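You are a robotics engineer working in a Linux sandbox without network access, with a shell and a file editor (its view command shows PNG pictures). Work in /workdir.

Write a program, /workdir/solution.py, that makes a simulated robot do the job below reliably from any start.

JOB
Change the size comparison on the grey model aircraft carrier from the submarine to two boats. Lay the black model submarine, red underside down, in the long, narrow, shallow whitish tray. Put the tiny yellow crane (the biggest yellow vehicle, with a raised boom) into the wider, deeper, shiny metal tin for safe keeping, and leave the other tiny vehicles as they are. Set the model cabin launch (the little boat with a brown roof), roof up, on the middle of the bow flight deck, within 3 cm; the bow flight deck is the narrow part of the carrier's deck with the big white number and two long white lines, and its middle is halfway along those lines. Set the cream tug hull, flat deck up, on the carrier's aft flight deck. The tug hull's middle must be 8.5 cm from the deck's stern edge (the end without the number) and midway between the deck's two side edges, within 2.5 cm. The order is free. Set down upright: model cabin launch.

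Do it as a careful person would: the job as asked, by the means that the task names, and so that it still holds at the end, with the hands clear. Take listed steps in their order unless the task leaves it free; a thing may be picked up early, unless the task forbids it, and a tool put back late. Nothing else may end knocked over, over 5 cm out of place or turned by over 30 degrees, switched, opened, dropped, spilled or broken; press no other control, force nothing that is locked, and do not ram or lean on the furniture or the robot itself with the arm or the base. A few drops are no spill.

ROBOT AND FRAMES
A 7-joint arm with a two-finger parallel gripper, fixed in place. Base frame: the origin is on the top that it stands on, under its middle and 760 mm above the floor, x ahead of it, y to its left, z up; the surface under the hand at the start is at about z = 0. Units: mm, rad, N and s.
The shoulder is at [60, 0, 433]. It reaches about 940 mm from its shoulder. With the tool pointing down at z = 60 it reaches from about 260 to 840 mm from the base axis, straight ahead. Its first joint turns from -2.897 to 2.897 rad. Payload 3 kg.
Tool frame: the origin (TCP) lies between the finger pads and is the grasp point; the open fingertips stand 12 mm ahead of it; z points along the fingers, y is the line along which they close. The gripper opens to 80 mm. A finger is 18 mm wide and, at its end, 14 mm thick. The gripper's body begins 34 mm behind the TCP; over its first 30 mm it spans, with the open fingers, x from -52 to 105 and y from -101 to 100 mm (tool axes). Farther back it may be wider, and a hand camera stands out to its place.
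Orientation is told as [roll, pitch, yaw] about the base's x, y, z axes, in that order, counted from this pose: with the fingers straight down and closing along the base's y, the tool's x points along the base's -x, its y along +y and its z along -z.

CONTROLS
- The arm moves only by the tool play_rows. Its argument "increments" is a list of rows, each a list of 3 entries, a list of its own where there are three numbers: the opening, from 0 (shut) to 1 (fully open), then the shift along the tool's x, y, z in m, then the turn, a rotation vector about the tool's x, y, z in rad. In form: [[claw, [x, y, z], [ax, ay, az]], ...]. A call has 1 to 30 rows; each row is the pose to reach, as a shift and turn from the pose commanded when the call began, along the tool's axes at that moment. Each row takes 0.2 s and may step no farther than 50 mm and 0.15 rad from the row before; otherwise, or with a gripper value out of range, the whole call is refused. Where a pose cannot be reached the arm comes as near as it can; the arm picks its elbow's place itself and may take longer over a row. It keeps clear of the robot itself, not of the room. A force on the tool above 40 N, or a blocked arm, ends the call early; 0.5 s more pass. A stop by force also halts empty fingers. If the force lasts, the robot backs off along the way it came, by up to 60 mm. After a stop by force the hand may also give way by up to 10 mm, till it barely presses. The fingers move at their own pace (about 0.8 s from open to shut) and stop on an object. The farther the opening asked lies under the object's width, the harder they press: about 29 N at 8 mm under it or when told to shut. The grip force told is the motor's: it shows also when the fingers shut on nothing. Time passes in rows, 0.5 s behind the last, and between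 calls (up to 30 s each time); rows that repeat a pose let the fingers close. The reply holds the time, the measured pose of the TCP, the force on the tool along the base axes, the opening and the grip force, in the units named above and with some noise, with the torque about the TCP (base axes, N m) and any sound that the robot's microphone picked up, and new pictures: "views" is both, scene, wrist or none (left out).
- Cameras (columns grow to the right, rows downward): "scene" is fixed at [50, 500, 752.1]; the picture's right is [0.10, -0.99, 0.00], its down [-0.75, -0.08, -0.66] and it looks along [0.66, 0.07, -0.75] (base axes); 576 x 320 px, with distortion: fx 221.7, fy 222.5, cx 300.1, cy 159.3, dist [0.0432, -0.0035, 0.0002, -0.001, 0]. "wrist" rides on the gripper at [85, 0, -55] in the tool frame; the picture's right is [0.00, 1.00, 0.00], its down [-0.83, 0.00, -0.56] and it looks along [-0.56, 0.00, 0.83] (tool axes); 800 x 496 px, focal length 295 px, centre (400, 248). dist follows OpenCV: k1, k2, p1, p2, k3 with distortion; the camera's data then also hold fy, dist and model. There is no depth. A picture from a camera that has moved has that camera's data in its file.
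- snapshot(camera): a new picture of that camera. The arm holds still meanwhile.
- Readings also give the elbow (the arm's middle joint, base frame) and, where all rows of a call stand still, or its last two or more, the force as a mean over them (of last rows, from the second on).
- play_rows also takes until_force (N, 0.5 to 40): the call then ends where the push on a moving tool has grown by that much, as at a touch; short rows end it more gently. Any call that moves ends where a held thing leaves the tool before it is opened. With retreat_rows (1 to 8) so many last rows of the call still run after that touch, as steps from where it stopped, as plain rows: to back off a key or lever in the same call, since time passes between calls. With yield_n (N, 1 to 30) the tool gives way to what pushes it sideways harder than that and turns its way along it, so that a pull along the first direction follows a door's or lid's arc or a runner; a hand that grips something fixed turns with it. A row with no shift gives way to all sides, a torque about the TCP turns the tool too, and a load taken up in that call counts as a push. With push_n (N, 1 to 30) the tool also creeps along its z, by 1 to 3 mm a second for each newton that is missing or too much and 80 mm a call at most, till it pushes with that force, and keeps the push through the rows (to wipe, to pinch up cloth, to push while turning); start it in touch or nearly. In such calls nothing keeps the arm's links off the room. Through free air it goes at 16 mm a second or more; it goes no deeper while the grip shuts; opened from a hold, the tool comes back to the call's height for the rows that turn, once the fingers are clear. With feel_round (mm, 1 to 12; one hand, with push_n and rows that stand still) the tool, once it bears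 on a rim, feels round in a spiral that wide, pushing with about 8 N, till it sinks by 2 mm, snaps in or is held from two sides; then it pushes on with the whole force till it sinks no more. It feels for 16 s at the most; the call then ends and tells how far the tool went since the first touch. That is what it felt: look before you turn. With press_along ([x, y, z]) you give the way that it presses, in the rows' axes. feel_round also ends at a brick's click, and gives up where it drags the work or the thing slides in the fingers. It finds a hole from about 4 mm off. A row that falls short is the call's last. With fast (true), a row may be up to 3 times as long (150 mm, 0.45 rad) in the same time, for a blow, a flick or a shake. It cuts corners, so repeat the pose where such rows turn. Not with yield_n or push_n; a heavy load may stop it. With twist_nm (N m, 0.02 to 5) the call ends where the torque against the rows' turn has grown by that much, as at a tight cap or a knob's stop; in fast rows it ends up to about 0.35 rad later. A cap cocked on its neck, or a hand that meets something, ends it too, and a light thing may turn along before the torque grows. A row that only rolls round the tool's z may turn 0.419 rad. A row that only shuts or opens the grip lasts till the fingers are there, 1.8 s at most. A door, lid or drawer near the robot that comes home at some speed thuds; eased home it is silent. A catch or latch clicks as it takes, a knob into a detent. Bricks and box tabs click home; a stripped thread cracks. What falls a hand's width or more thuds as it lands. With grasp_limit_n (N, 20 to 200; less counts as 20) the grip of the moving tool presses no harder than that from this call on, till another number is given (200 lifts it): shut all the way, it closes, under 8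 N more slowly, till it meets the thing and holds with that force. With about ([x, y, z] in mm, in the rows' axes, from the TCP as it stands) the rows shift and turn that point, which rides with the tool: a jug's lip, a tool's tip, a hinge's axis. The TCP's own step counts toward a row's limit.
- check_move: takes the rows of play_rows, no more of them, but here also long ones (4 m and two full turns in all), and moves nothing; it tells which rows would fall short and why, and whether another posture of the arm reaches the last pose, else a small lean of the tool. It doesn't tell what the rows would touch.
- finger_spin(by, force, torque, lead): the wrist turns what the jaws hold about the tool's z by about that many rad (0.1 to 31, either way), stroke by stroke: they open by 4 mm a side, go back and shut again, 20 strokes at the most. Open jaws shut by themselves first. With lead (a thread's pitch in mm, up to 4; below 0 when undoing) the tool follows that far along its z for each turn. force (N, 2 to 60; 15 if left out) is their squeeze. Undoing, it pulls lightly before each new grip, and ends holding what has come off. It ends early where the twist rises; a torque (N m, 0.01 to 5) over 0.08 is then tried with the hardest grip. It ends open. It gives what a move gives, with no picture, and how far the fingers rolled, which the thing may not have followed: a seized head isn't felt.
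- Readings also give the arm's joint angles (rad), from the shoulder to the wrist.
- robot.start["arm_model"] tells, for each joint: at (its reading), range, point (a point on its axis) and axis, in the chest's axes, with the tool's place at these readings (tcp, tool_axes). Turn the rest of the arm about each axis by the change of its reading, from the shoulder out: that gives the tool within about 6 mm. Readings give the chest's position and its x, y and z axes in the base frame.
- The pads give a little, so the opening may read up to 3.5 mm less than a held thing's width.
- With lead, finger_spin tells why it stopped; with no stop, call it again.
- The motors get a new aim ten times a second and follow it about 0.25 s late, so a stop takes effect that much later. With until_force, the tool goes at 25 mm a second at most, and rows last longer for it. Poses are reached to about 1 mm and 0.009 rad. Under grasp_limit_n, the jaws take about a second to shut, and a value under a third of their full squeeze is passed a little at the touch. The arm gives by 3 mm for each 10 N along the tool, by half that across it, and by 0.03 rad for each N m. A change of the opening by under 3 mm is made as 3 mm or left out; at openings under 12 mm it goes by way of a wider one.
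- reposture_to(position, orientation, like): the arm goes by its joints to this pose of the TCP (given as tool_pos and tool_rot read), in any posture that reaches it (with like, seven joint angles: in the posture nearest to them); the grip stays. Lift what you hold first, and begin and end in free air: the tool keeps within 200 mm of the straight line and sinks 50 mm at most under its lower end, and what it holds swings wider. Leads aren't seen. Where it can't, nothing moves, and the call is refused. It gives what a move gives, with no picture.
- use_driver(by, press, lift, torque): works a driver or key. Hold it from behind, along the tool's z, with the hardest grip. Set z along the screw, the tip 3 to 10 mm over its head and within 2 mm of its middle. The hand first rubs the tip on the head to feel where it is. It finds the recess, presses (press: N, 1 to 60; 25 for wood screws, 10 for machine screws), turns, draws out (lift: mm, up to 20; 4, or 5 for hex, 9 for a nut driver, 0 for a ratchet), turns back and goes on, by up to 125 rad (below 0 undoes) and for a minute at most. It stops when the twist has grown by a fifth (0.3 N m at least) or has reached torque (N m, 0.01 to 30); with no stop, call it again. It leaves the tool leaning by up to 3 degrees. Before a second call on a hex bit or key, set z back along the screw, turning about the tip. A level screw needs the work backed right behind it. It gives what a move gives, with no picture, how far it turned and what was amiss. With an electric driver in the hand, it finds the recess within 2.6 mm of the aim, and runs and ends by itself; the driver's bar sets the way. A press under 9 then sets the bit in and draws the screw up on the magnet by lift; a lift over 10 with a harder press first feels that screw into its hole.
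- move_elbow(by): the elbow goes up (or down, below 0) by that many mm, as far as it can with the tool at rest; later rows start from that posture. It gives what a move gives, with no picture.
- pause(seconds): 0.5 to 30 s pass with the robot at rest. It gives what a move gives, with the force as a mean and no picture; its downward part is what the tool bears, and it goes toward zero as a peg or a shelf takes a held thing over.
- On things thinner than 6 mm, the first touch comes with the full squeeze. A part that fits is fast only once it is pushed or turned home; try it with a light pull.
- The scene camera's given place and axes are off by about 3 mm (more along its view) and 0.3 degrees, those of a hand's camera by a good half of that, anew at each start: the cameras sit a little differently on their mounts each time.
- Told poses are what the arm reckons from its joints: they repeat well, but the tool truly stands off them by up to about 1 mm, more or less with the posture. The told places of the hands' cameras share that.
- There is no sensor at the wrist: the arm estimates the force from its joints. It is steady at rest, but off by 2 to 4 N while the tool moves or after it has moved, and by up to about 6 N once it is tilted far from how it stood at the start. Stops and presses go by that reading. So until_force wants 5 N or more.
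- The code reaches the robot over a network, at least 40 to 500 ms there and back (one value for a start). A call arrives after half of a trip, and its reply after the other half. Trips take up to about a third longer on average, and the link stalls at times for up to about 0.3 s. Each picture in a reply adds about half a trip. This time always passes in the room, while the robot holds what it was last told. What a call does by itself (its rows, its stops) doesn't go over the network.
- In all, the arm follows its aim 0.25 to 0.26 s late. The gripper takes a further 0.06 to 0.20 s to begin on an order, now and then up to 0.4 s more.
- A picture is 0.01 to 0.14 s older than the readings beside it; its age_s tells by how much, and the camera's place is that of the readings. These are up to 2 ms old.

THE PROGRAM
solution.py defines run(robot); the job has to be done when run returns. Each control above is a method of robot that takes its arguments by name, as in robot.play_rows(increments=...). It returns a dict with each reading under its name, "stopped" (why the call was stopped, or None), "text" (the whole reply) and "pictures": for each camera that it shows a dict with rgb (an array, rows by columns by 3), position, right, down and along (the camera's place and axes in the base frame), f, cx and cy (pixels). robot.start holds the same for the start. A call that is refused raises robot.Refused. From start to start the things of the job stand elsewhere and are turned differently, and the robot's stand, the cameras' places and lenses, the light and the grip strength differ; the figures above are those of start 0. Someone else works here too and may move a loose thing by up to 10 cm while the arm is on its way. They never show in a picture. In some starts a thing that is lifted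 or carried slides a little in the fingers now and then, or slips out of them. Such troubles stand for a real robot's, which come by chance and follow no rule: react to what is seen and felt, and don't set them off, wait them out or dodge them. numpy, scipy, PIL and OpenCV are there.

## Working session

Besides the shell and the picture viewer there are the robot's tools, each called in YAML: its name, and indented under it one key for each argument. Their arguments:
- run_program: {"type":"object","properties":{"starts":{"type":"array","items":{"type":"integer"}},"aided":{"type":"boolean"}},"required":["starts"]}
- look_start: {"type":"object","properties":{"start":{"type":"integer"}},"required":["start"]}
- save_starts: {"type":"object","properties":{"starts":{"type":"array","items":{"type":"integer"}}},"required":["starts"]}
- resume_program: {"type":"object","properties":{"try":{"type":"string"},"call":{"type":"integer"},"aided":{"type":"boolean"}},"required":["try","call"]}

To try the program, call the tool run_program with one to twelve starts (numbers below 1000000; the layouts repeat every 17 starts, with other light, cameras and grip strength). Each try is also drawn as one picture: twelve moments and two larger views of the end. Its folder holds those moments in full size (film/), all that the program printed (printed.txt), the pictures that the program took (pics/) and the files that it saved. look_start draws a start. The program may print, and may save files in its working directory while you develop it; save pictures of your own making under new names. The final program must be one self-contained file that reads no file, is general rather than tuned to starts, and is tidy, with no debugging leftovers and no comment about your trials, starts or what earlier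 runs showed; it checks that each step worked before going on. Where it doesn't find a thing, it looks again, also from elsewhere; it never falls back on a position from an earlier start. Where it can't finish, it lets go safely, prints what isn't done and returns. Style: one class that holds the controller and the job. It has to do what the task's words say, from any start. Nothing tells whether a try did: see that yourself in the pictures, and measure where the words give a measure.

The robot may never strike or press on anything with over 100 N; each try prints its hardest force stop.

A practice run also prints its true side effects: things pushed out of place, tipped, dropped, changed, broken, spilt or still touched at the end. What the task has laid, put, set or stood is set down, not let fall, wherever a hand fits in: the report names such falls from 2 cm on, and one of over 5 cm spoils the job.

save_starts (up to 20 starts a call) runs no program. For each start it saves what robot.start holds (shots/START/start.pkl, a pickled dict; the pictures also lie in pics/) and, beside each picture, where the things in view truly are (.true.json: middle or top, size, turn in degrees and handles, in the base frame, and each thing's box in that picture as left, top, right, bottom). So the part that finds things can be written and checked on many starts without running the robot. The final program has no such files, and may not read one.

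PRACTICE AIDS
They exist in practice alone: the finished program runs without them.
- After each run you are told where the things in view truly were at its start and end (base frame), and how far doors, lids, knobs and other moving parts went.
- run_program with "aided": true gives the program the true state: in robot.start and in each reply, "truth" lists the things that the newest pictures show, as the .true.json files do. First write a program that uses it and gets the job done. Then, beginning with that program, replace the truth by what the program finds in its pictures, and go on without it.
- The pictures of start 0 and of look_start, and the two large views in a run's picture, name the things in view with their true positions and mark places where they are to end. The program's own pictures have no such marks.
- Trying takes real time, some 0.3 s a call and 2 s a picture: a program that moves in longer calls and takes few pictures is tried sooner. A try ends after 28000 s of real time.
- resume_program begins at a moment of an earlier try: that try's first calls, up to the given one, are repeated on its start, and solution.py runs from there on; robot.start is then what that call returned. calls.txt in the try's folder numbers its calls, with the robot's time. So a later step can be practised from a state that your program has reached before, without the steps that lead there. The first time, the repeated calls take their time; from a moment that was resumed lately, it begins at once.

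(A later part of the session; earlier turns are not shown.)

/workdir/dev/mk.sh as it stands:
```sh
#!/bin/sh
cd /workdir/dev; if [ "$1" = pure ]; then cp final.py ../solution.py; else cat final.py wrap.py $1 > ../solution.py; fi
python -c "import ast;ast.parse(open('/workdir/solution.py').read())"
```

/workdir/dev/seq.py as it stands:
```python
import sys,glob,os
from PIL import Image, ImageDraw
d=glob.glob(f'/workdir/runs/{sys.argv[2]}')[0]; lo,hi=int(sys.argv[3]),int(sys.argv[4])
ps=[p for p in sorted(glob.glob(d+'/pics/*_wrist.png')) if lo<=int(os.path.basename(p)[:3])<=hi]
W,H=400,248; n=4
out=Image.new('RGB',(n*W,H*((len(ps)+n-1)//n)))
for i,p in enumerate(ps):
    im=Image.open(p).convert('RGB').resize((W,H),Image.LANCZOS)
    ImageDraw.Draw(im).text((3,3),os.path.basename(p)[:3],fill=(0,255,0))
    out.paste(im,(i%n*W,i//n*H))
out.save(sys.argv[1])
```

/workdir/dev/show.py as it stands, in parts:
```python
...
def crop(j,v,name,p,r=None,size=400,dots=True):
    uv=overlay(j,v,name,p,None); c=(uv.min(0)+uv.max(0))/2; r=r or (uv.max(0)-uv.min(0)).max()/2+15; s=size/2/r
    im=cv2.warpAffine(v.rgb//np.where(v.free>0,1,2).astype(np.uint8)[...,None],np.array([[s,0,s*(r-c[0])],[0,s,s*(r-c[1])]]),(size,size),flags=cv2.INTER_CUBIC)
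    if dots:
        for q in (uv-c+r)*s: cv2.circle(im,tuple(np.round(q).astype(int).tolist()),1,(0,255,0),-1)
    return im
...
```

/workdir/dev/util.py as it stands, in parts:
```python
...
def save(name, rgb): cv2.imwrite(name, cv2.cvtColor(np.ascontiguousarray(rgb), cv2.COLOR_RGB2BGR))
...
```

View /tmp/s1.png

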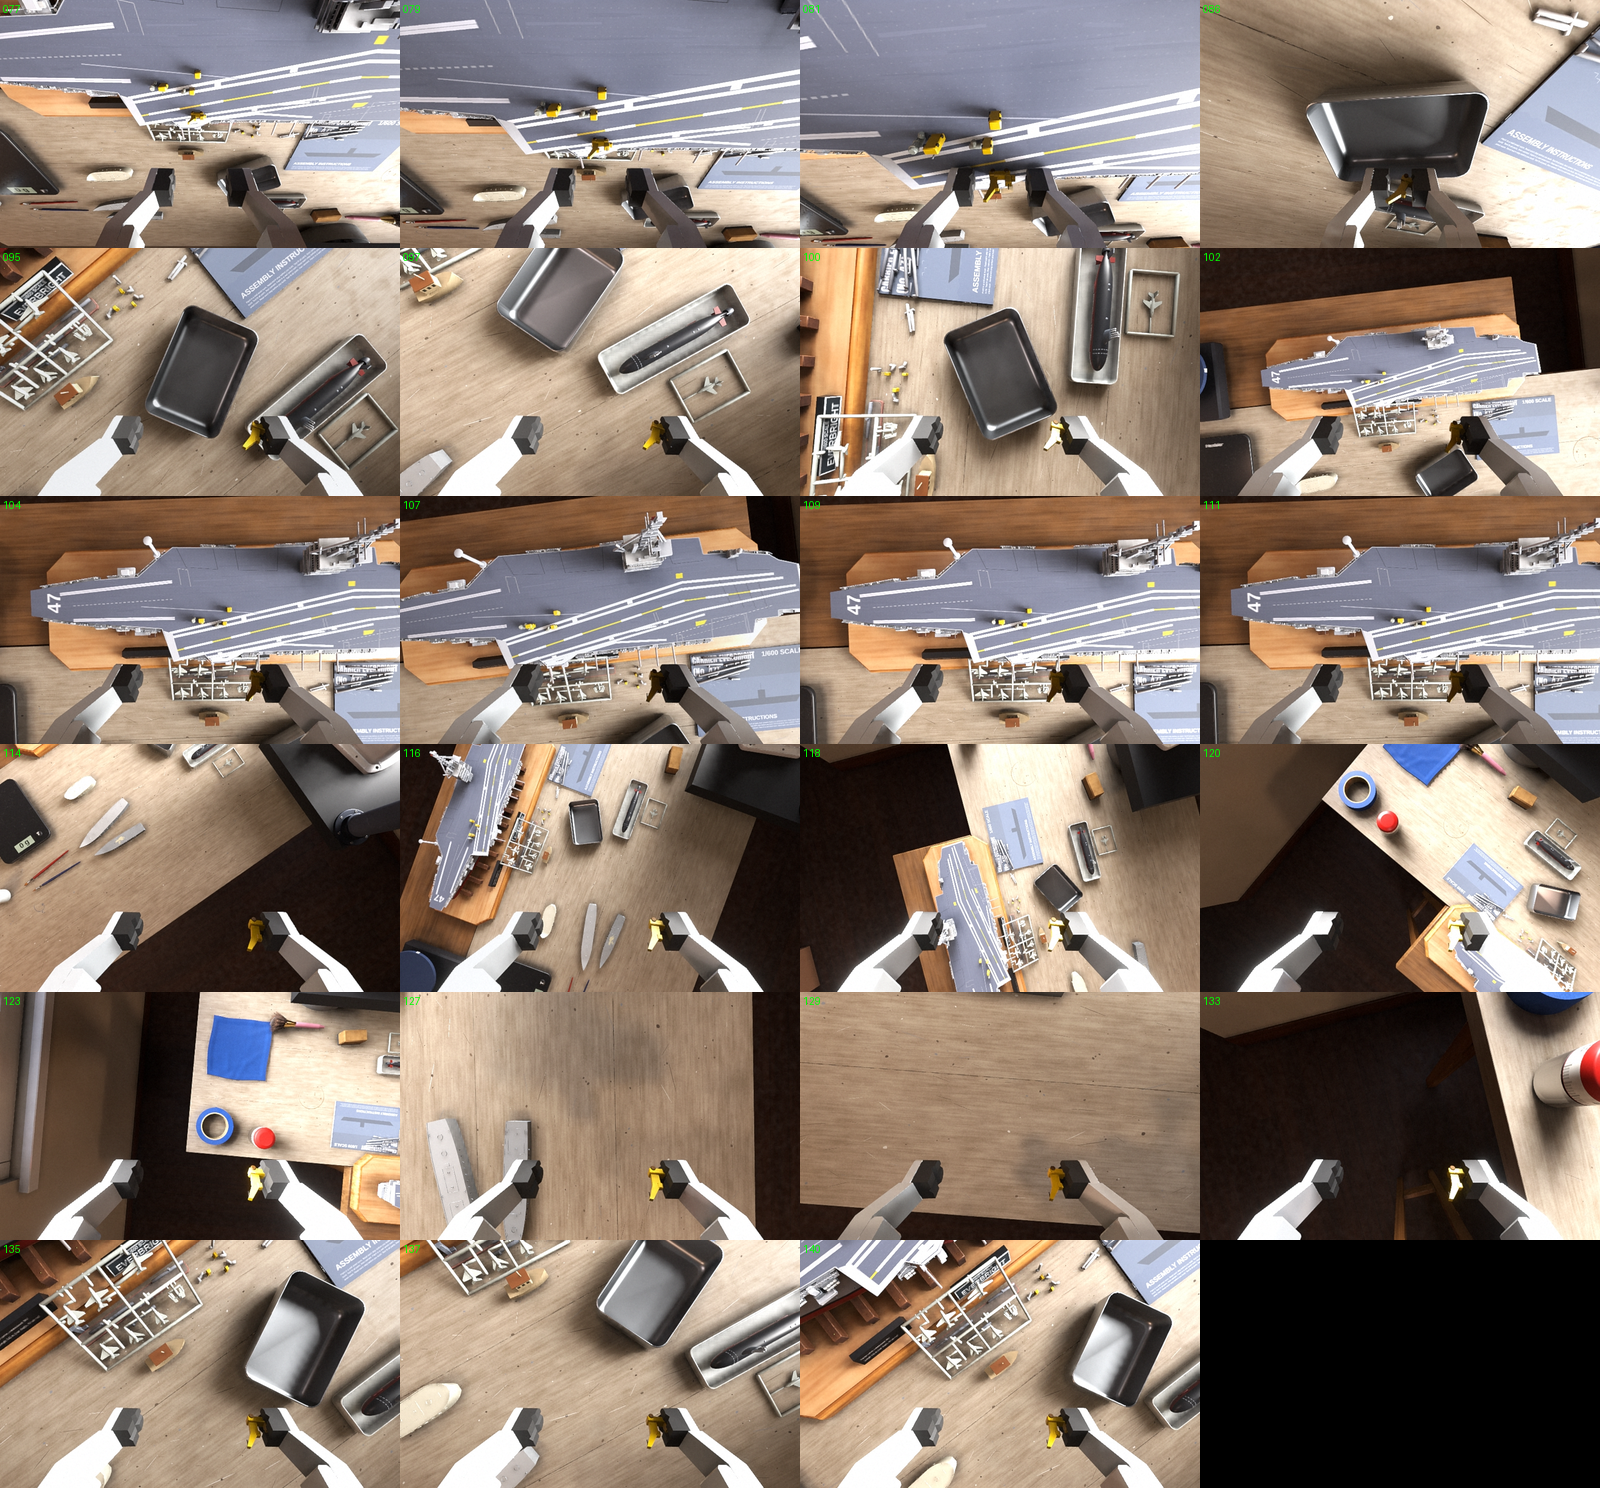

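```bash
cd /workdir/dev; python - <<'E'
from PIL import Image, ImageDraw
d='/workdir/runs/028_start213/pics/'
items=[('081',(310,300,490,430)),('086',(310,300,490,430)),('095',(450,310,630,440)),('129',(450,310,630,440)),('114',(450,310,630,440)),('127',(450,310,630,440))]
out=Image.new('RGB',(3*540,2*390))
for i,(n,b) in enumerate(items):
    im=Image.open(d+n+'_wrist.png').convert('RGB').crop(b).resize((540,390),Image.BICUBIC)
    ImageDraw.Draw(im).text((3,3),n,fill=(0,255,0)); out.paste(im,(i%3*540,i//3*390))
out.save('/tmp/a.png')
E
sed -n 55,90p ../runs/028_start213/calls.txt | tr '\n' ';'
```

```text
55 111.1 s play_rows;56 111.2 s snapshot;57 113.9 s play_rows;58 114.0 s snapshot;59 114.5 s check_move;60 117.2 s play_rows;61 117.3 s snapshot;62 120.2 s play_rows;63 120.2 s snapshot;64 122.7 s play_rows;65 122.8 s snapshot;66 124.1 s play_rows;67 125.7 s play_rows;68 128.2 s play_rows;69 128.3 s snapshot;70 129.4 s play_rows;71 130.9 s play_rows;72 134.7 s play_rows;73 136.1 s play_rows;74 138.1 s play_rows;75 141.3 s play_rows;76 141.4 s snapshot;77 143.3 s play_rows;78 143.4 s snapshot;79 146.4 s play_rows;80 146.5 s snapshot;81 150.5 s play_rows;82 150.6 s snapshot;83 153.6 s play_rows;84 153.7 s snapshot;85 158.8 s play_rows;86 158.9 s snapshot;87 161.0 s play_rows;88 161.1 s snapshot;89 162.5 s play_rows;90 162.5 s snapshot;
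```

View /tmp/a.png

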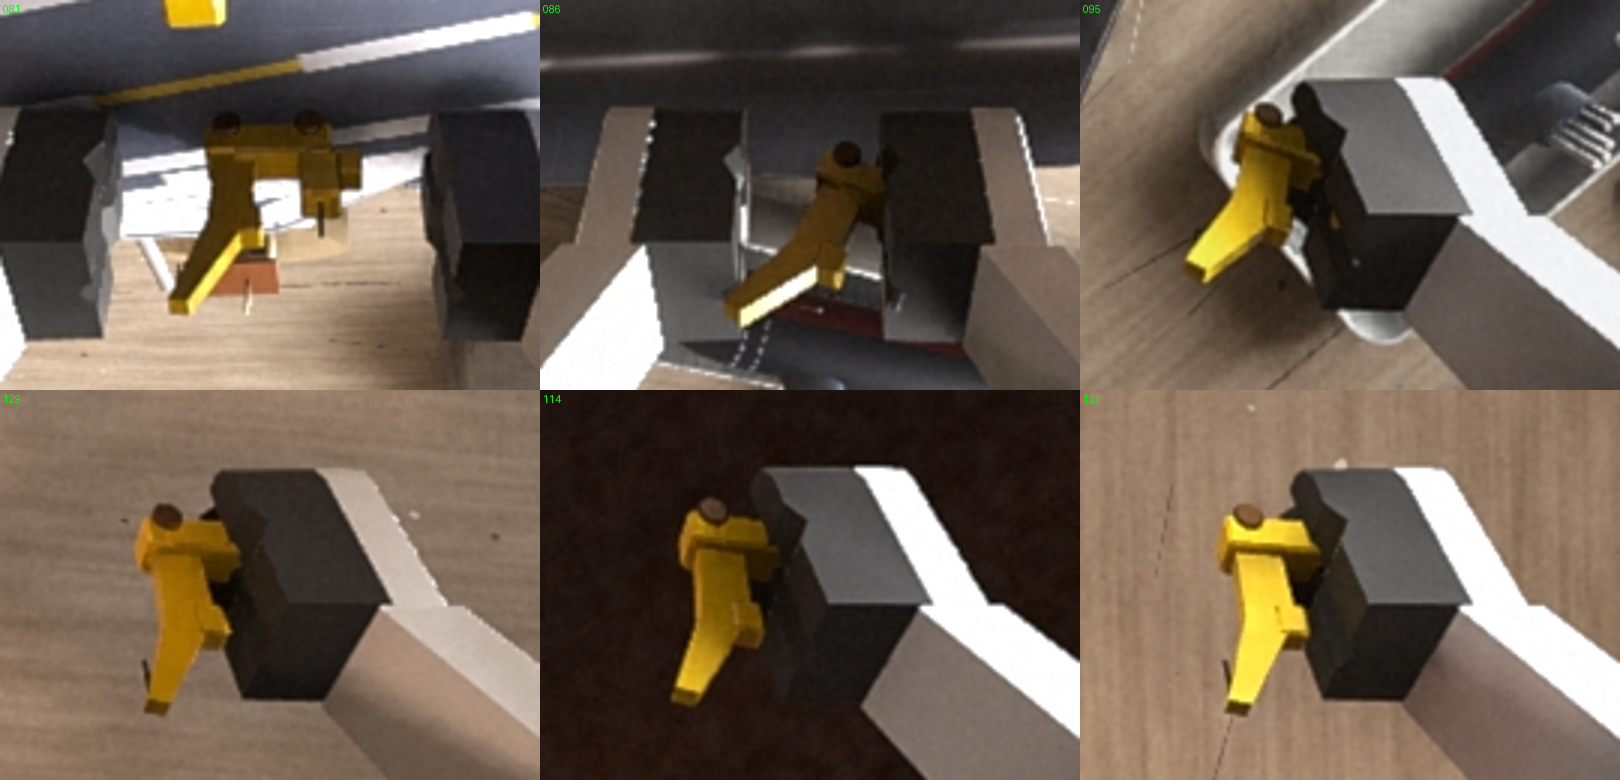

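View /tmp/s2.png

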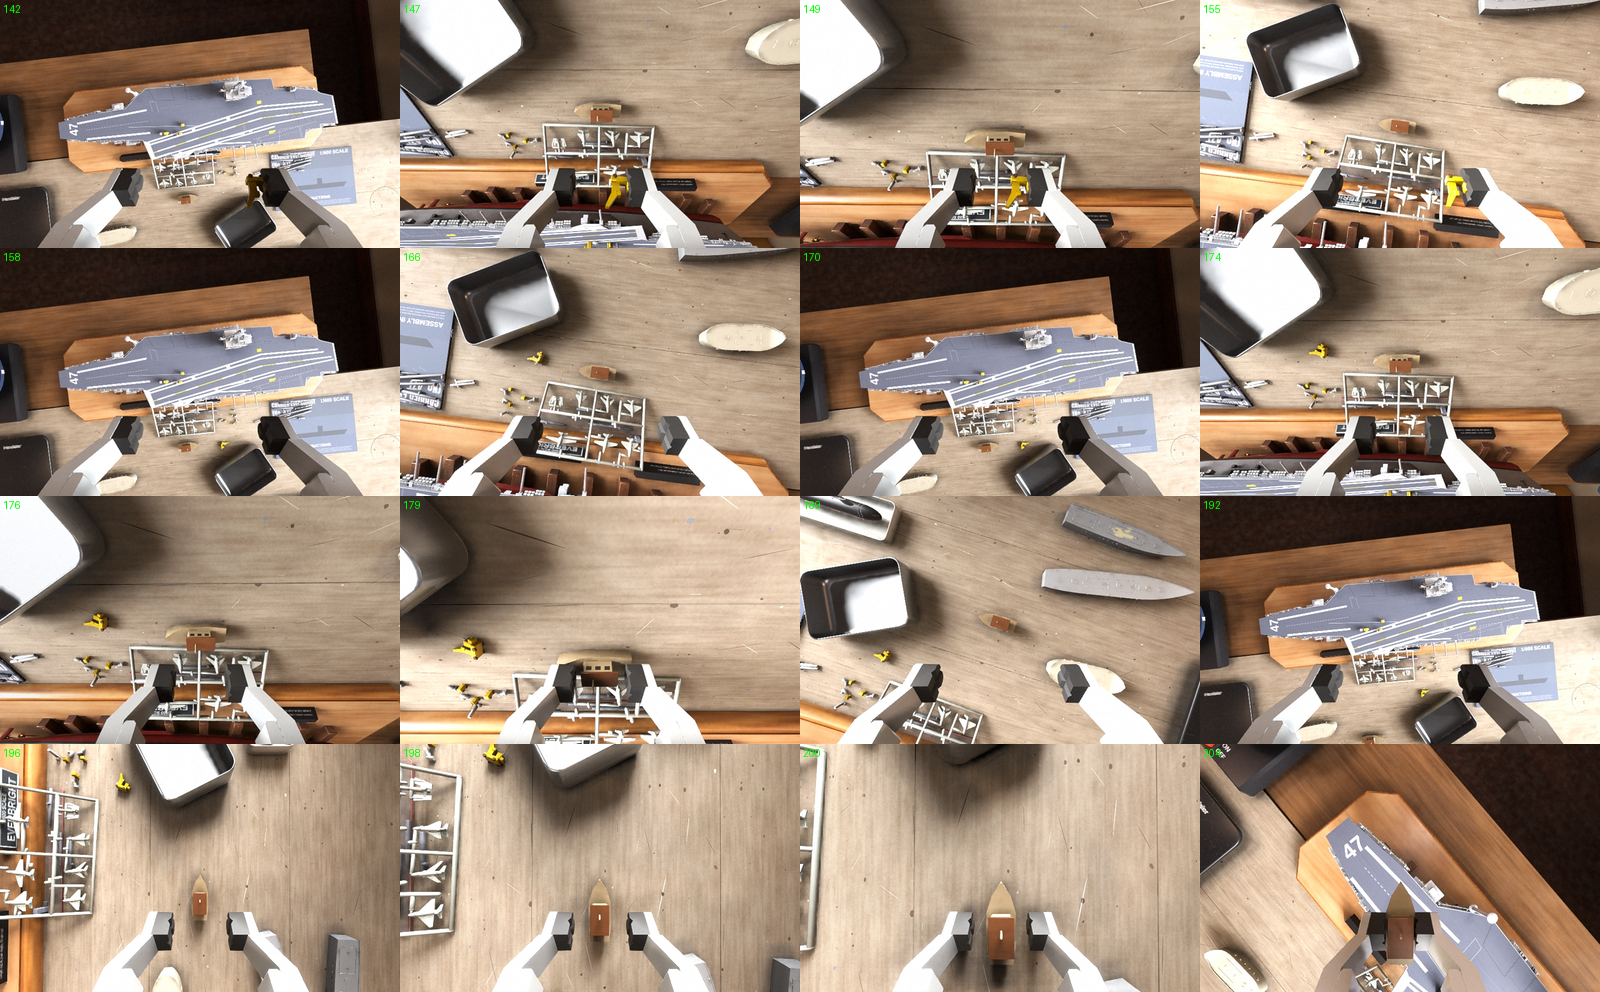

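```bash
cd /workdir/dev; cat wrap.py; cat x_res.py; grep -h -i "crane" ../runs/026_*/say.txt | head -30
```

```text
# ======================= development wrapper =======================
import pickle as _pk, time as _tm, sys as _sys, traceback as _tb
_NAMES = {'submarine': 'model submarine', 'crane': 'tiny crash crane', 'launch': 'model cabin launch', 'tug': 'tug hull', 'tray': 'weighing tray', 'tin': 'offcut tin'}
class _Spy:
    def __init__(s, robot):
        s.r = robot; s.start = robot.start; s.Refused = robot.Refused; s.truth = {}; s.job = None; s.log = []; s.clock = 0; s.npic = 0
        s.take(robot.start)
    def say(s, *a): print('%6.1f' % s.clock, *a, file=open('say.txt', 'a'))
    def take(s, rep):
        s.clock = rep.get('clock', s.clock)
        for t in rep.get('truth') or []:
            if 'size' not in t: continue
            key = t['name'] + ('/top' if 'top' in t else ''); old = s.truth.get(key)
            if old and s.job and s.job.load is None and 'sprue' not in key and 'tractor' not in key and np.abs(np.subtract(t.get('centre', t.get('top')), old.get('centre', old.get('top')))).max() > 3:
                s.say('   TRUTH moved', key, old.get('centre', old.get('top')), old['yaw'], '->', t.get('centre', t.get('top')), t['yaw'], t.get('tilt'))
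            s.truth[key] = t
    def __getattr__(s, k):
        f = getattr(s.r, k)
        def g(**kw):
            rep = f(**kw); s.take(rep)
            if rep.get('stopped'): s.say('   STOP', rep['stopped'][:70], rep['tool_pos'], rep['ft_force'], rep['gripper_width'], rep.get('sound'))
            elif rep.get('sound'): s.say('   SOUND', rep['sound'])
            if k == 'check_move' and 'every row is in reach' not in rep['text']: s.say('   check', rep['text'][:150].replace('\n', ';'))
            if k == 'reposture_to': s.say('   REPOSTURE', kw)
            if k == 'snapshot':
                j = s.job; fr = _sys._getframe(2); tag = []
                while fr and len(tag) < 12:
                    n = fr.f_code.co_name
                    if n in ('locate', 'pick', 'look_round', 'bring_over'): tag.append(n + ':' + str(fr.f_locals.get('target', fr.f_locals.get('name', ''))) + (':%s' % fr.f_locals.get('height') if n == 'pick' else '')); break
                    fr = fr.f_back
                s.npic += 1
                s.log.append({'tag': tag[0] if tag else '', 'pic': {a: b for a, b in rep['pictures']['wrist'].items() if a != 'rgb'}, 'state': {a: b for a, b in j.state.items() if a not in ('pictures', 'truth')},
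                              'truth': dict(s.truth), 'load': j.load and vars(j.load), 'places': {a: b.copy() for a, b in j.places.items()}, 'offset': j.camera_offset})
                _pk.dump(s.log, open('log.pkl', 'wb'))
            return rep
        return g
    def err(s, name, p):
        try:
            if name == 'carrier':
                t = s.truth['aft flight deck/top']; yaw = np.radians(t['yaw'] + 180); tp = np.r_[placed(np.r_[t['top'], yaw], [189, 2, 0]), yaw]
            elif name == 'tray':
                t = s.truth['weighing tray/top']; tp = np.r_[t['top'][:2], 0, np.radians(t['yaw'])]
            else:
                t = s.truth[_NAMES[name]]; tp = np.r_[t['centre'][:2], t['foot_top_z'][0], np.radians(t['yaw'] + {'submarine': 180, 'tug': 180, 'crane': 207}.get(name, 0))]
        except KeyError: return ''
        return 'err %s %d° tilt %s' % (within(tp, p).round(1), np.degrees(wrap(p[3] - tp[3])), t.get('tilt'))
class _Dev(CarrierJob):
    def search(s, name, views, middle, half):
        t0 = _tm.process_time(); r = super().search(name, views, middle, half)
        s.robot.say('search#%d' % s.robot.npic, name, len(views), *(['%.2f' % r[0][0], r[0][1].round(2), s.robot.err(name, r[0][1])] if r else ['none']),
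                    'rival', ['%.2f' % a for a, p in r[1:] if norm(p[:2] - r[0][1][:2]) > 15][:2], 'cpu %.1f' % (_tm.process_time() - t0))
        return r
    def track(s, name):
        p, sc = s.refine(name, s.places[name], s.view); d = norm(p[:2] - s.places[name][:2]); r = super().track(name)
        s.robot.say('track#%d' % s.robot.npic, name, r, '%.2f' % sc, 'd %.1f' % d, s.robot.err(name, p)); return r
    def note(s, name, place):
        super().note(name, place)
        if name == 'submarine': s.robot.say('   roll %d' % np.degrees(s.submarine_roll))
        if name == 'crane' and place[2] > 50: s.robot.say('   vehicles', [within(s.places['carrier'], v)[:2].round().tolist() for v in s.vehicles], 'crane', within(s.places['carrier'], place).round())
    def plan(s, name, target, dearest):
        t0 = _tm.process_time(); r = super().plan(name, target, dearest)
        s.robot.say('plan', name, target, dearest, r and (np.round(r[0], 1), round(r[1]), round(np.degrees(r[2])), r[3].round(1)), 'cpu %.1f' % (_tm.process_time() - t0)); return r
    def release(s):
        s.robot.say('release', s.here().round(1), 'w', s.state['gripper_width'], 'F', s.state['ft_force']); super().release()
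    def roll_upright(s):
        s.robot.say('ROLL_UPRIGHT'); super().roll_upright()
    def unwind(s, pose):
        s.robot.say('UNWIND', pose.round(2), s.state['text'].replace('\n', ';')[:500]); super().unwind(pose)
    def let_go(s):
        s.robot.say('LET_GO', repr(_sys.exc_info()[1]), s.load and s.load.name); super().let_go()
def run(robot):
    np.set_printoptions(suppress=True, linewidth=200)
    spy = _Spy(robot); spy.job = _Dev(spy); spy.job.run()

class _X(_Dev):
    dropped = False
    def set_down(s, goal):
        if s.load.name == 'submarine' and s.dropped < _N and s.covers('tray', goal):
            s.dropped += 1; s.pushed = set(); rng = np.random.default_rng(int(_tm.time() * 1000) % 100000)
            off = [rng.uniform(-30, 30), rng.choice([-1, 1]) * rng.uniform(*_SIDE), 0]; turn = rng.uniform(-1, 1) * _TURN
            g = np.r_[placed(goal, off), goal[3] + turn]
            s.travel(s.carried(s.load.grasp, s.load.place, g) + _H * UP)
            s.robot.say('   TRUTH DROP', np.round(off), round(np.degrees(turn)))
            s.set_opening(s.state['gripper_width'] + 5); s.set_opening(s.opening); s.set_opening(0)
        return super().set_down(goal)
    def locate(s, name):
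        try: super().locate(name)
        finally:
            if name == 'submarine':
                t = s.robot.truth[_NAMES[name]]; s.robot.say('   TRUTH now', within(s.places['tray'], np.array(t['centre'], float)).round(), round(np.degrees(wrap(2 * (np.radians(t['yaw']) - s.places['tray'][3])) / 2)), 'z', t['foot_top_z'], 'tilt', t.get('tilt'))
    def make_room(s, name):
        s.robot.say('MAKE_ROOM'); super().make_room(name)
    def push(s, name, point, way):
        s.robot.say('PUSH', name, round(norm(way))); super().push(name, point, way)
    def stroke(s, point, way):
        s.robot.say('STROKE', round(norm(way))); super().stroke(point, way)
    def perch(s, name):
        r = super().perch(name); s.robot.say('   TRUTH perch %.1f' % r); return r
    def run(s):
        s.robot.say("   TRUTH DROP none"); s.survey(); s.robot.say('   TRUTH RESULT', s.settle('submarine') or s.settle('submarine'))
_SIDE, _TURN, _H, _N = (10, 32), 0.4, 50, 0
def run(robot):
    np.set_printoptions(suppress=True, linewidth=200)
    spy = _Spy(robot); spy.job = _X(spy); spy.job.run()
  27.0 search#5 crane 1 0.93 [624.98 387.98  82.     1.94] err [-0.9 -1.8  0. ] -5° tilt 0 rival ['0.48', '0.23'] cpu 0.6
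  27.0    vehicles [[34.0, -3.0], [68.0, 9.0]] crane [-17.  12.   0.]
  81.5 search#13 crane 1 0.93 [624.5  387.44  82.    -1.2 ] err [-1.2 -1.1  0. ] 174° tilt 0 rival ['0.35', '0.19'] cpu 0.7
  81.5    vehicles [[33.0, -2.0], [38.0, 14.0], [67.0, 10.0]] crane [-17.  13.   0.]
  84.9 plan crane tin 55 (array([-1. ,  0. ,  2.5, 23. ,  0. ]), 3, 0, array([306.7, 446.1,   4. ,   6.2])) cpu 0.1
  88.2 track#15 crane True 0.89 d 1.1 err [-2.3 -1.1  0. ] 174° tilt 0
  91.3 track#16 crane True 0.83 d 0.5 err [-2.3 -1.1  0. ] 178° tilt 0
  94.0 track#17 crane True 0.73 d 0.5 err [-2.1 -0.6  0. ] 178° tilt 0
 112.8 search#19 crane 1 0.97 [307.27 446.37   4.     3.07] err [-2.3  0.5  0. ] 0° tilt 0 rival [] cpu 0.1
 202.8 search#35 crane 1 0.96 [306.72 447.06   4.     3.06] err [-1.7 -0.2  0. ] 0° tilt 0 rival [] cpu 0.1
  29.6 search#5 crane 1 0.93 [623.57 439.68  82.     1.95] err [ 1.2 -1.3  0. ] -5° tilt 0 rival ['0.45', '0.25'] cpu 0.4
  29.6    vehicles [[35.0, -3.0], [69.0, 10.0]] crane [-16.  13.   0.]
  89.5 search#13 crane 1 0.95 [622.82 438.71  82.    -1.2 ] err [ 0.7 -0.2  0. ] 174° tilt 0 rival ['0.38', '0.17'] cpu 0.8
  89.5    vehicles [[34.0, -2.0], [40.0, 15.0], [68.0, 11.0]] crane [-17.  14.   0.]
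  93.5 plan crane tin 55 (array([-1. ,  0. ,  2.5, 23. ,  0. ]), 3, 10, array([363.3, 476.4,   4. ,   0.2])) cpu 0.1
  97.4 track#15 crane True 0.89 d 0.7 err [ 0.  -0.4  0. ] 174° tilt 0
 101.0 track#16 crane True 0.88 d 0.7 err [ 0.7 -0.2  0. ] 174° tilt 0
 104.3 track#17 crane True 0.81 d 0.7 err [0.3 0.1 0. ] 178° tilt 0
 126.5 search#19 crane 1 0.97 [362.62 476.64   4.     3.29] err [ 0.2 -0.7  0. ] -4° tilt 0 rival [] cpu 0.1
 274.2 search#40 crane 1 0.98 [362.61 475.7    4.     3.29] err [0.5 0.2 0. ] -4° tilt 0 rival ['-0.22'] cpu 0.3
  27.8 search#5 crane 1 0.93 [623.95 387.11  82.     1.94] err [-1.2 -0.4  0. ] -5° tilt 0 rival ['0.40', '0.24'] cpu 0.6
  27.8    vehicles [[34.0, -3.0], [40.0, 14.0], [69.0, 9.0]] crane [-16.  13.   0.]
  81.2 search#13 crane 1 0.95 [623.67 387.47  82.     5.09] err [-0.8 -0.4  0. ] 174° tilt 0 rival ['0.33', '0.16'] cpu 0.8
  81.2    vehicles [[34.0, -3.0], [40.0, 14.0], [69.0, 10.0]] crane [-16.  13.   0.]
  84.4 plan crane tin 55 (array([-1. ,  0. ,  2.5, 23. ,  0. ]), 0, 0, array([393.7, 481.9,   4. ,   6. ])) cpu 0.1
  93.6 track#15 crane True 0.53 d 0.0 err [-0.8 -0.4  0. ] 178° tilt 0
  96.6 track#16 crane True 0.44 d 1.0 err [ 1.2 -0.8  0. ] 174° tilt 0
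  99.2 track#17 crane True 0.33 d 0.0 err [-0.3 -0.6  0. ] 174° tilt 0
 117.4 search#19 crane 1 0.96 [393.87 480.15   4.     2.84] err [-0.4  1.8  0. ] 0° tilt 0 rival [] cpu 0.1
 206.0 search#35 crane 1 0.95 [394.89 480.3    4.     2.84] err [-1.3  1.4  0. ] 0° tilt 0 rival ['-0.03'] cpu 0.4
```

```bash
cd /workdir/runs; for f in 0[0-2]*/say.txt; do awk -v f=$(dirname $f) '/plan crane/ && !/None/ {p=$0} /release/ && p {split(p,a,"array"); match($0,/ w [0-9.]+/); print f, substr(a[2],1,44), substr($0,RSTART,RLENGTH); p=""}' $f; done | awk '{print}' | sed 's/  */ /g' | awk '{k=$0; sub(/^[^ ]+ /,"",k); print $0}' | grep -v "\[-1\. , 0\. , 2\.5, 23\. , 0\. \]" ; echo; echo normal:; for f in 0[0-2]*/say.txt; do awk -v f=$(dirname $f) '/plan crane/ && !/None/ {p=$0} /release/ && p {split(p,a,"array"); match($0,/ w [0-9.]+/); print f, substr(a[2],1,44), substr($0,RSTART,RLENGTH); p=""}' $f; done | sed 's/  */ /g' | grep "\[-1\. , 0\. , 2\.5, 23\. , 0\. \]" | awk '{print $NF}' | sort -n | uniq -c | tr '\n' ';'
```

```text
011_start38 ([-1. , 0.5, 2.5, 31.6, 17.7]), 0, 25, w 6.6
013_start34 ([-1. , 1.6, 2.5, 35. , 6.3]), 3, 0, w 19.2
013_start35 ([-1. , 1.6, 2.5, 35. , 6.3]), 0, 0, w 15.0
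013_start43 ([-1. , 1.3, 2.5, 36.2, 14.2]), 3, 0, w 15.5
013_start43 ([-1. , 1.6, 2.5, 35. , 6.3]), 3, 0, w 15.0
013_start43 ([-1. , 1.6, 2.5, 35. , 6.3]), 3, 0, w 15.0
013_start43 ([-1. , 1.6, 2.5, 35. , 6.3]), 3, 0, w 14.8
013_start43 ([-1. , 1.6, 2.5, 35. , 6.3]), 3, 0, w 15.0
013_start43 ([-1. , 1.6, 2.5, 35. , 6.3]), 0, 0, w 14.8
013_start43 ([-1. , 1.6, 2.5, 35. , 6.3]), 3, 0, w 17.5
013_start50 ([-1. , 1.6, 8. , 26. , 46.3]), 0, -10, w 34.8
016_start64 ([-1. , 1.6, 2.5, 35. , 6.3]), 0, -10, w 14.8

normal:
      1 1.5;      1 1.8;      2 3.8;      1 3.9;      5 4.0;      7 6.2;      9 6.3;     16 6.4;     15 6.5;      4 6.6;      1 9.0;      1 14.5;      2 16.5;
```

```bash
cd /workdir/dev; python seq.py /tmp/s0.png 028_start213 57 73; python seq.py /tmp/s3.png 028_start213 248 329
```

```text
(no output)
```

View /tmp/s3.png

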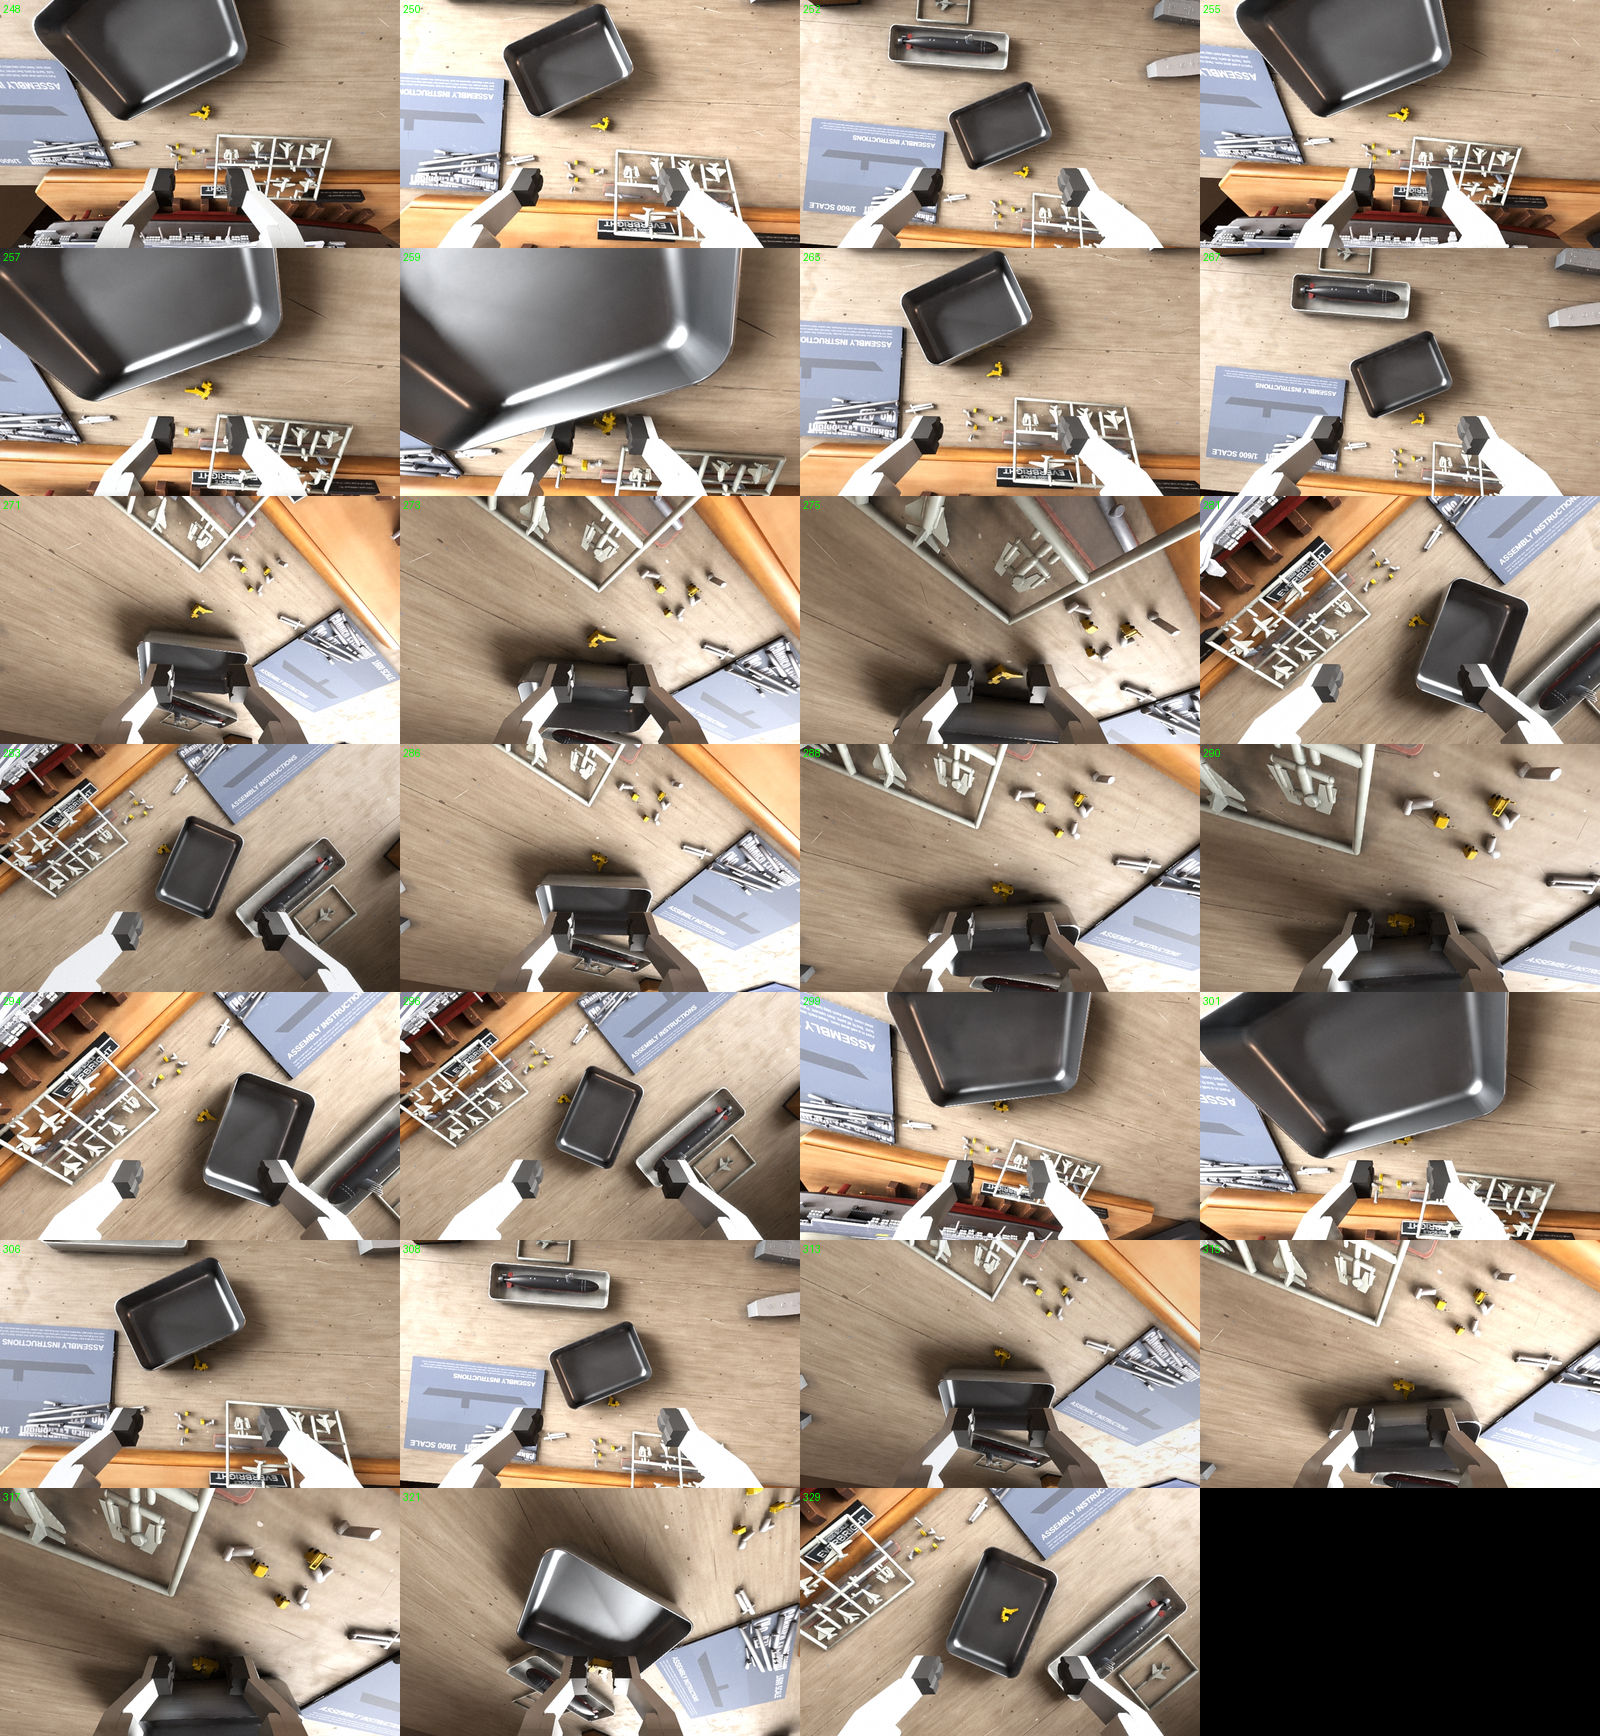

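```bash
cd /workdir/dev; cp final.py final_v5.py; ./mk.sh; sed -n 118,160p ../runs/028_start213/calls.txt | tr '\n' ';'
```

```text
118 223.5 s play_rows;119 225.1 s play_rows;120 225.2 s snapshot;121 228.0 s play_rows;122 228.1 s snapshot;123 230.9 s play_rows;124 232.4 s play_rows;125 234.4 s play_rows;126 236.4 s play_rows;127 236.5 s snapshot;128 242.6 s play_rows;129 244.6 s play_rows;130 244.7 s snapshot;131 252.6 s play_rows;132 254.2 s play_rows;133 257.7 s play_rows;134 258.7 s play_rows;135 260.7 s play_rows;136 262.7 s play_rows;137 262.8 s snapshot;138 268.8 s play_rows;139 270.8 s play_rows;140 270.8 s snapshot;141 272.3 s check_move;142 278.1 s play_rows;143 279.7 s play_rows;144 279.8 s snapshot;145 282.6 s play_rows;146 282.7 s snapshot;147 285.3 s play_rows;148 285.4 s snapshot;149 286.8 s play_rows;150 288.4 s play_rows;151 290.2 s play_rows;152 291.8 s play_rows;153 295.4 s play_rows;154 296.6 s play_rows;155 298.5 s play_rows;156 300.9 s play_rows;157 301.0 s snapshot;158 307.1 s play_rows;159 308.7 s play_rows;160 308.8 s snapshot;
```

run_program:
  starts: [213]
  aided: true

```text
start 213: the program ran to its end; ended at 263 s after 130 calls; force stops 0; side effects: none; picture: runs/029_start213/film.png
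truly, at the start (base frame, mm): model submarine middle [619.0, 265.0, 99.0], turned -87.0 degrees; weighing tray top [265.0, 287.0, 1.0], turned -90.0 degrees; tiny crash crane middle [623.0, 438.0, 92.0], turned -90.0 degrees; offcut tin middle [376.0, 374.0, 14.0], turned -63.0 degrees; model cabin launch middle [456.0, 505.0, 16.0], turned -90.0 degrees; bow flight deck top [652.0, 630.0, 82.0], turned -90.0 degrees; tug hull middle [384.0, 697.0, 10.0], turned -85.0 degrees; aft flight deck top [638.0, 265.0, 82.0], turned -90.0 degrees; weighing tray middle [265.0, 287.0, 7.0], turned -90.0 degrees; tiny folded-wing radar plane middle [505.0, 453.0, 12.0], turned -90.0 degrees; spare runner middle [190.0, 270.0, 2.0], turned -90.0 degrees; sprue corner middle [497.0, 312.0, 2.0], turned -90.0 degrees; tiny narrow delta jet middle [497.0, 486.0, 9.0], turned -90.0 degrees; tiny wide-winged bomber middle [548.0, 470.0, 28.0], turned -90.0 degrees; aircraft sprue middle [524.0, 506.0, 18.0], turned -90.0 degrees; tiny short-winged fighter middle [498.0, 524.0, 8.0], turned -90.0 degrees
truly, at the end (base frame, mm): model submarine middle [264.0, 287.0, 21.0], turned -90.0 degrees; weighing tray top [264.0, 286.0, 1.0], turned -90.0 degrees; offcut tin middle [376.0, 374.0, 14.0], turned -63.0 degrees; tug hull middle [638.0, 264.0, 92.0], turned -90.0 degrees; aft flight deck top [638.0, 265.0, 82.0], turned -90.0 degrees; thick dark runner with an end pin middle [531.0, 238.0, 5.0], turned -90.0 degrees; short dark pinned offcut middle [537.0, 275.0, 4.0], turned -90.0 degrees; dark T-shaped runner middle [521.0, 255.0, 5.0], turned -90.0 degrees; very thin light sprue rod middle [514.0, 243.0, 4.0], turned -90.0 degrees; plain light sprue rod middle [529.0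, 190.0, 4.0], turned -90.0 degrees; light runner with three pins middle [518.0, 205.0, 5.0], turned -90.0 degrees; long light runner with a short branch middle [508.0, 230.0, 5.0], turned -90.0 degrees; short light pinned offcut middle [500.0, 250.0, 4.0], turned -90.0 degrees; long light runner with a long branch middle [497.0, 236.0, 5.0], turned -90.0 degrees; short thin dark sprue rod middle [498.0, 277.0, 4.0], turned -90.0 degrees; thin dark sprue rod middle [497.0, 214.0, 4.0], turned -87.0 degrees
truly, parts that move: dial turns from 0 (shut) to 355 (open) degrees: 0 at the start, 0 to 0 on the way, 0 at the end; booklet cover turns from 0 (shut) to 180 (open) degrees: -0 at the start, -0 to -0 on the way, -0 at the end; turntable platter turns from 0 (shut) to 360 (open) degrees: -0 at the start, -0 to -0 on the way, -0 at the end; kitchen scale tare button slides from 0 (shut) to 2 (open) mm: -0 at the start, -0 to -0 on the way, -0 at the end
Done: submarine in the tray, crane in the tin, launch on the bow deck, tug hull on the aft deck.
```

```bash
cd /workdir/runs; cut -c1-200 029_start213/say.txt | sed -n 1,200p | grep -v "track#\|carrier 1" | tail -50
```

```text
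  10.8 search#4 carrier 4 0.89 [636.23 452.6   82.     1.57] err [-1.4 -0.2  0. ] 0° tilt None rival ['0.20'] cpu 1.5
  10.8 search#4 tray 4 0.73 [264.42 286.06   0.     1.56] err [ 0.9 -0.6  0. ] 179° tilt None rival ['0.49', '0.42'] cpu 4.4
  10.8 search#4 tin 4 0.73 [375.41 373.79   0.     2.03] err [-0.1 -0.6  0. ] 179° tilt 0 rival ['0.50', '0.41'] cpu 3.1
  10.8 search#4 tug 4 0.88 [384.55 697.01   0.     1.64] err [-0.  -0.6  0. ] 0° tilt 0 rival ['0.66', '0.61'] cpu 3.8
  10.8 search#4 launch 4 0.81 [456.71 508.26   0.     1.57] err [-3.3  0.7  0. ] 179° tilt 0 rival ['0.62', '0.53'] cpu 2.1
  29.2 search#5 submarine 1 0.68 [618.8  263.49  82.     1.62] err [-1.5  0.3  0. ] 0° tilt 0 rival ['0.00', '0.00'] cpu 6.5
  29.2    roll -3
  29.2 search#5 crane 1 0.92 [624.37 437.66  82.     1.94] err [-0.9 -1.1  0. ] -5° tilt 0 rival ['0.43', '0.22'] cpu 0.6
  29.2    vehicles [[35.0, -3.0], [70.0, 9.0]] crane [-16.  12.   0.]
  40.2 search#6 submarine 1 0.75 [618.46 263.53  82.     1.62] err [-1.4  0.6  0. ] 0° tilt 0 rival ['0.05', '0.00'] cpu 4.8
  40.2    roll 0
  47.8 search#7 tray 1 0.83 [264.44 285.21   0.     1.57] err [ 1.8 -0.6  0. ] -179° tilt None rival ['0.66', '0.49'] cpu 0.5
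  47.8 plan submarine tray 55 (array([ 6. ,  0. ,  4.5, 34. ,  0. ]), 0, 0, array([264.4, 285.2,   4. ,   1.6])) cpu 0.2
  69.8 release [264.8 293.4  21.5  -0.    0.    1.6] w 17.2 F [0.2, -0.5, 1.2]
  77.9 search#12 submarine 1 0.77 [264.25 285.65   4.     1.57] err [-1.3 -0.2  1. ] 0° tilt 4 rival ['0.01', '0.00'] cpu 3.2
  77.9    roll -3
  84.2 search#13 crane 1 0.95 [623.96 436.66  82.    -1.12] err [-1.6 -0.3  0. ] 178° tilt 0 rival ['0.39', '0.12'] cpu 1.1
  84.2    vehicles [[33.0, -3.0], [40.0, 14.0], [67.0, 10.0]] crane [-17.  13.   0.]
  87.7 search#14 tin 1 0.75 [376.21 372.76   0.     2.05] err [ 1.2 -0.4  0. ] -179° tilt 0 rival ['0.48', '0.46'] cpu 0.4
  87.7 plan crane tin 55 (array([-1. ,  0. ,  2.5, 23. ,  0. ]), 0, 0, array([376.2, 372.8,   4. ,   6. ])) cpu 0.2
 114.9 release [372.6 375.1  18.5   0.    0.   -0.3] w 6.5 F [0.5, -1.6, 0.9]
 120.3 search#19 crane 1 0.94 [374.39 374.66   4.    -0.3 ] err [0.5 0.5 0. ] 178° tilt 0 rival ['0.18', '-0.24'] cpu 0.5
 122.6 search#20 launch 1 0.86 [454.79 509.65   0.     1.56] err [-4.7 -1.2  0. ] 179° tilt 0 rival ['0.58', '0.51'] cpu 0.1
 130.8 plan launch carrier 55 None cpu 0.0
 130.8 plan launch bench 110 (array([ 0. ,  1.6, 15.5, 34. , 60. ]), 3, 0, array([346.1, 561.1,   0. ,   1.6])) cpu 0.5
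 155.3 release [346.7 561.2  27.7   0.    0.    0. ] w 18.9 F [2.7, -2.3, 1.8]
 160.7 search#25 launch 1 0.86 [347.1  562.69   0.     1.57] err [-4.7 -0.9  0. ] 179° tilt 0 rival ['0.35', '0.26'] cpu 0.1
 168.5 plan launch carrier 250 (array([ 0. ,  0. ,  2.5, 36. ,  0. ]), 0, 35, array([653.3, 626.8,  82. ,   4. ])) cpu 5.9
 199.7 release [652.7 626.3  99.8   0.    0.6   4. ] w 18.5 F [-0.3, -1.6, -0.4]
 204.1 search#31 launch 1 0.83 [652.87 627.28  82.     0.87] err [-3.4 -0.2  0. ] 0° tilt 0 rival ['0.39', '0.38'] cpu 0.1
 206.7 search#32 tug 1 0.81 [384.24 699.29   0.     7.95] err [ 2.3 -0.4  0. ] 0° tilt 0 rival ['0.45', '0.43'] cpu 0.4
 213.0 plan tug carrier 55 (array([ 0. ,  0. ,  2.5, 54. ,  0. ]), 0, -10, array([637.4, 262. ,  82. ,   1.6])) cpu 0.3
 237.3 release [637.7 262.3  97.8   0.   -0.2   1.6] w 34.9 F [0.0, -2.9, 3.0]
 243.1 search#38 tug 1 0.76 [636.99 265.12  82.     7.86] err [1.1 1.  0. ] 0° tilt 0 rival ['0.44', '0.43'] cpu 0.4
 246.6 search#39 submarine 1 0.75 [263.39 285.93   4.     1.58] err [-1.1  0.6  1. ] 0° tilt 4 rival ['0.00'] cpu 3.2
 246.6    roll -3
 251.7 search#40 crane 1 0.94 [374.38 373.82   4.    -0.3 ] err [0.3 1.3 0. ] 178° tilt 0 rival [] cpu 0.1
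 257.3 search#41 launch 1 0.89 [652.9  626.85  82.     0.87] err [-3.8 -0.5  0. ] 0° tilt 0 rival ['0.39', '0.38'] cpu 0.1
 262.4 search#42 tug 1 0.76 [638.39 265.22  82.     4.72] err [ 1.2 -0.4  0. ] -179° tilt 0 rival ['0.51', '0.48'] cpu 0.5
```

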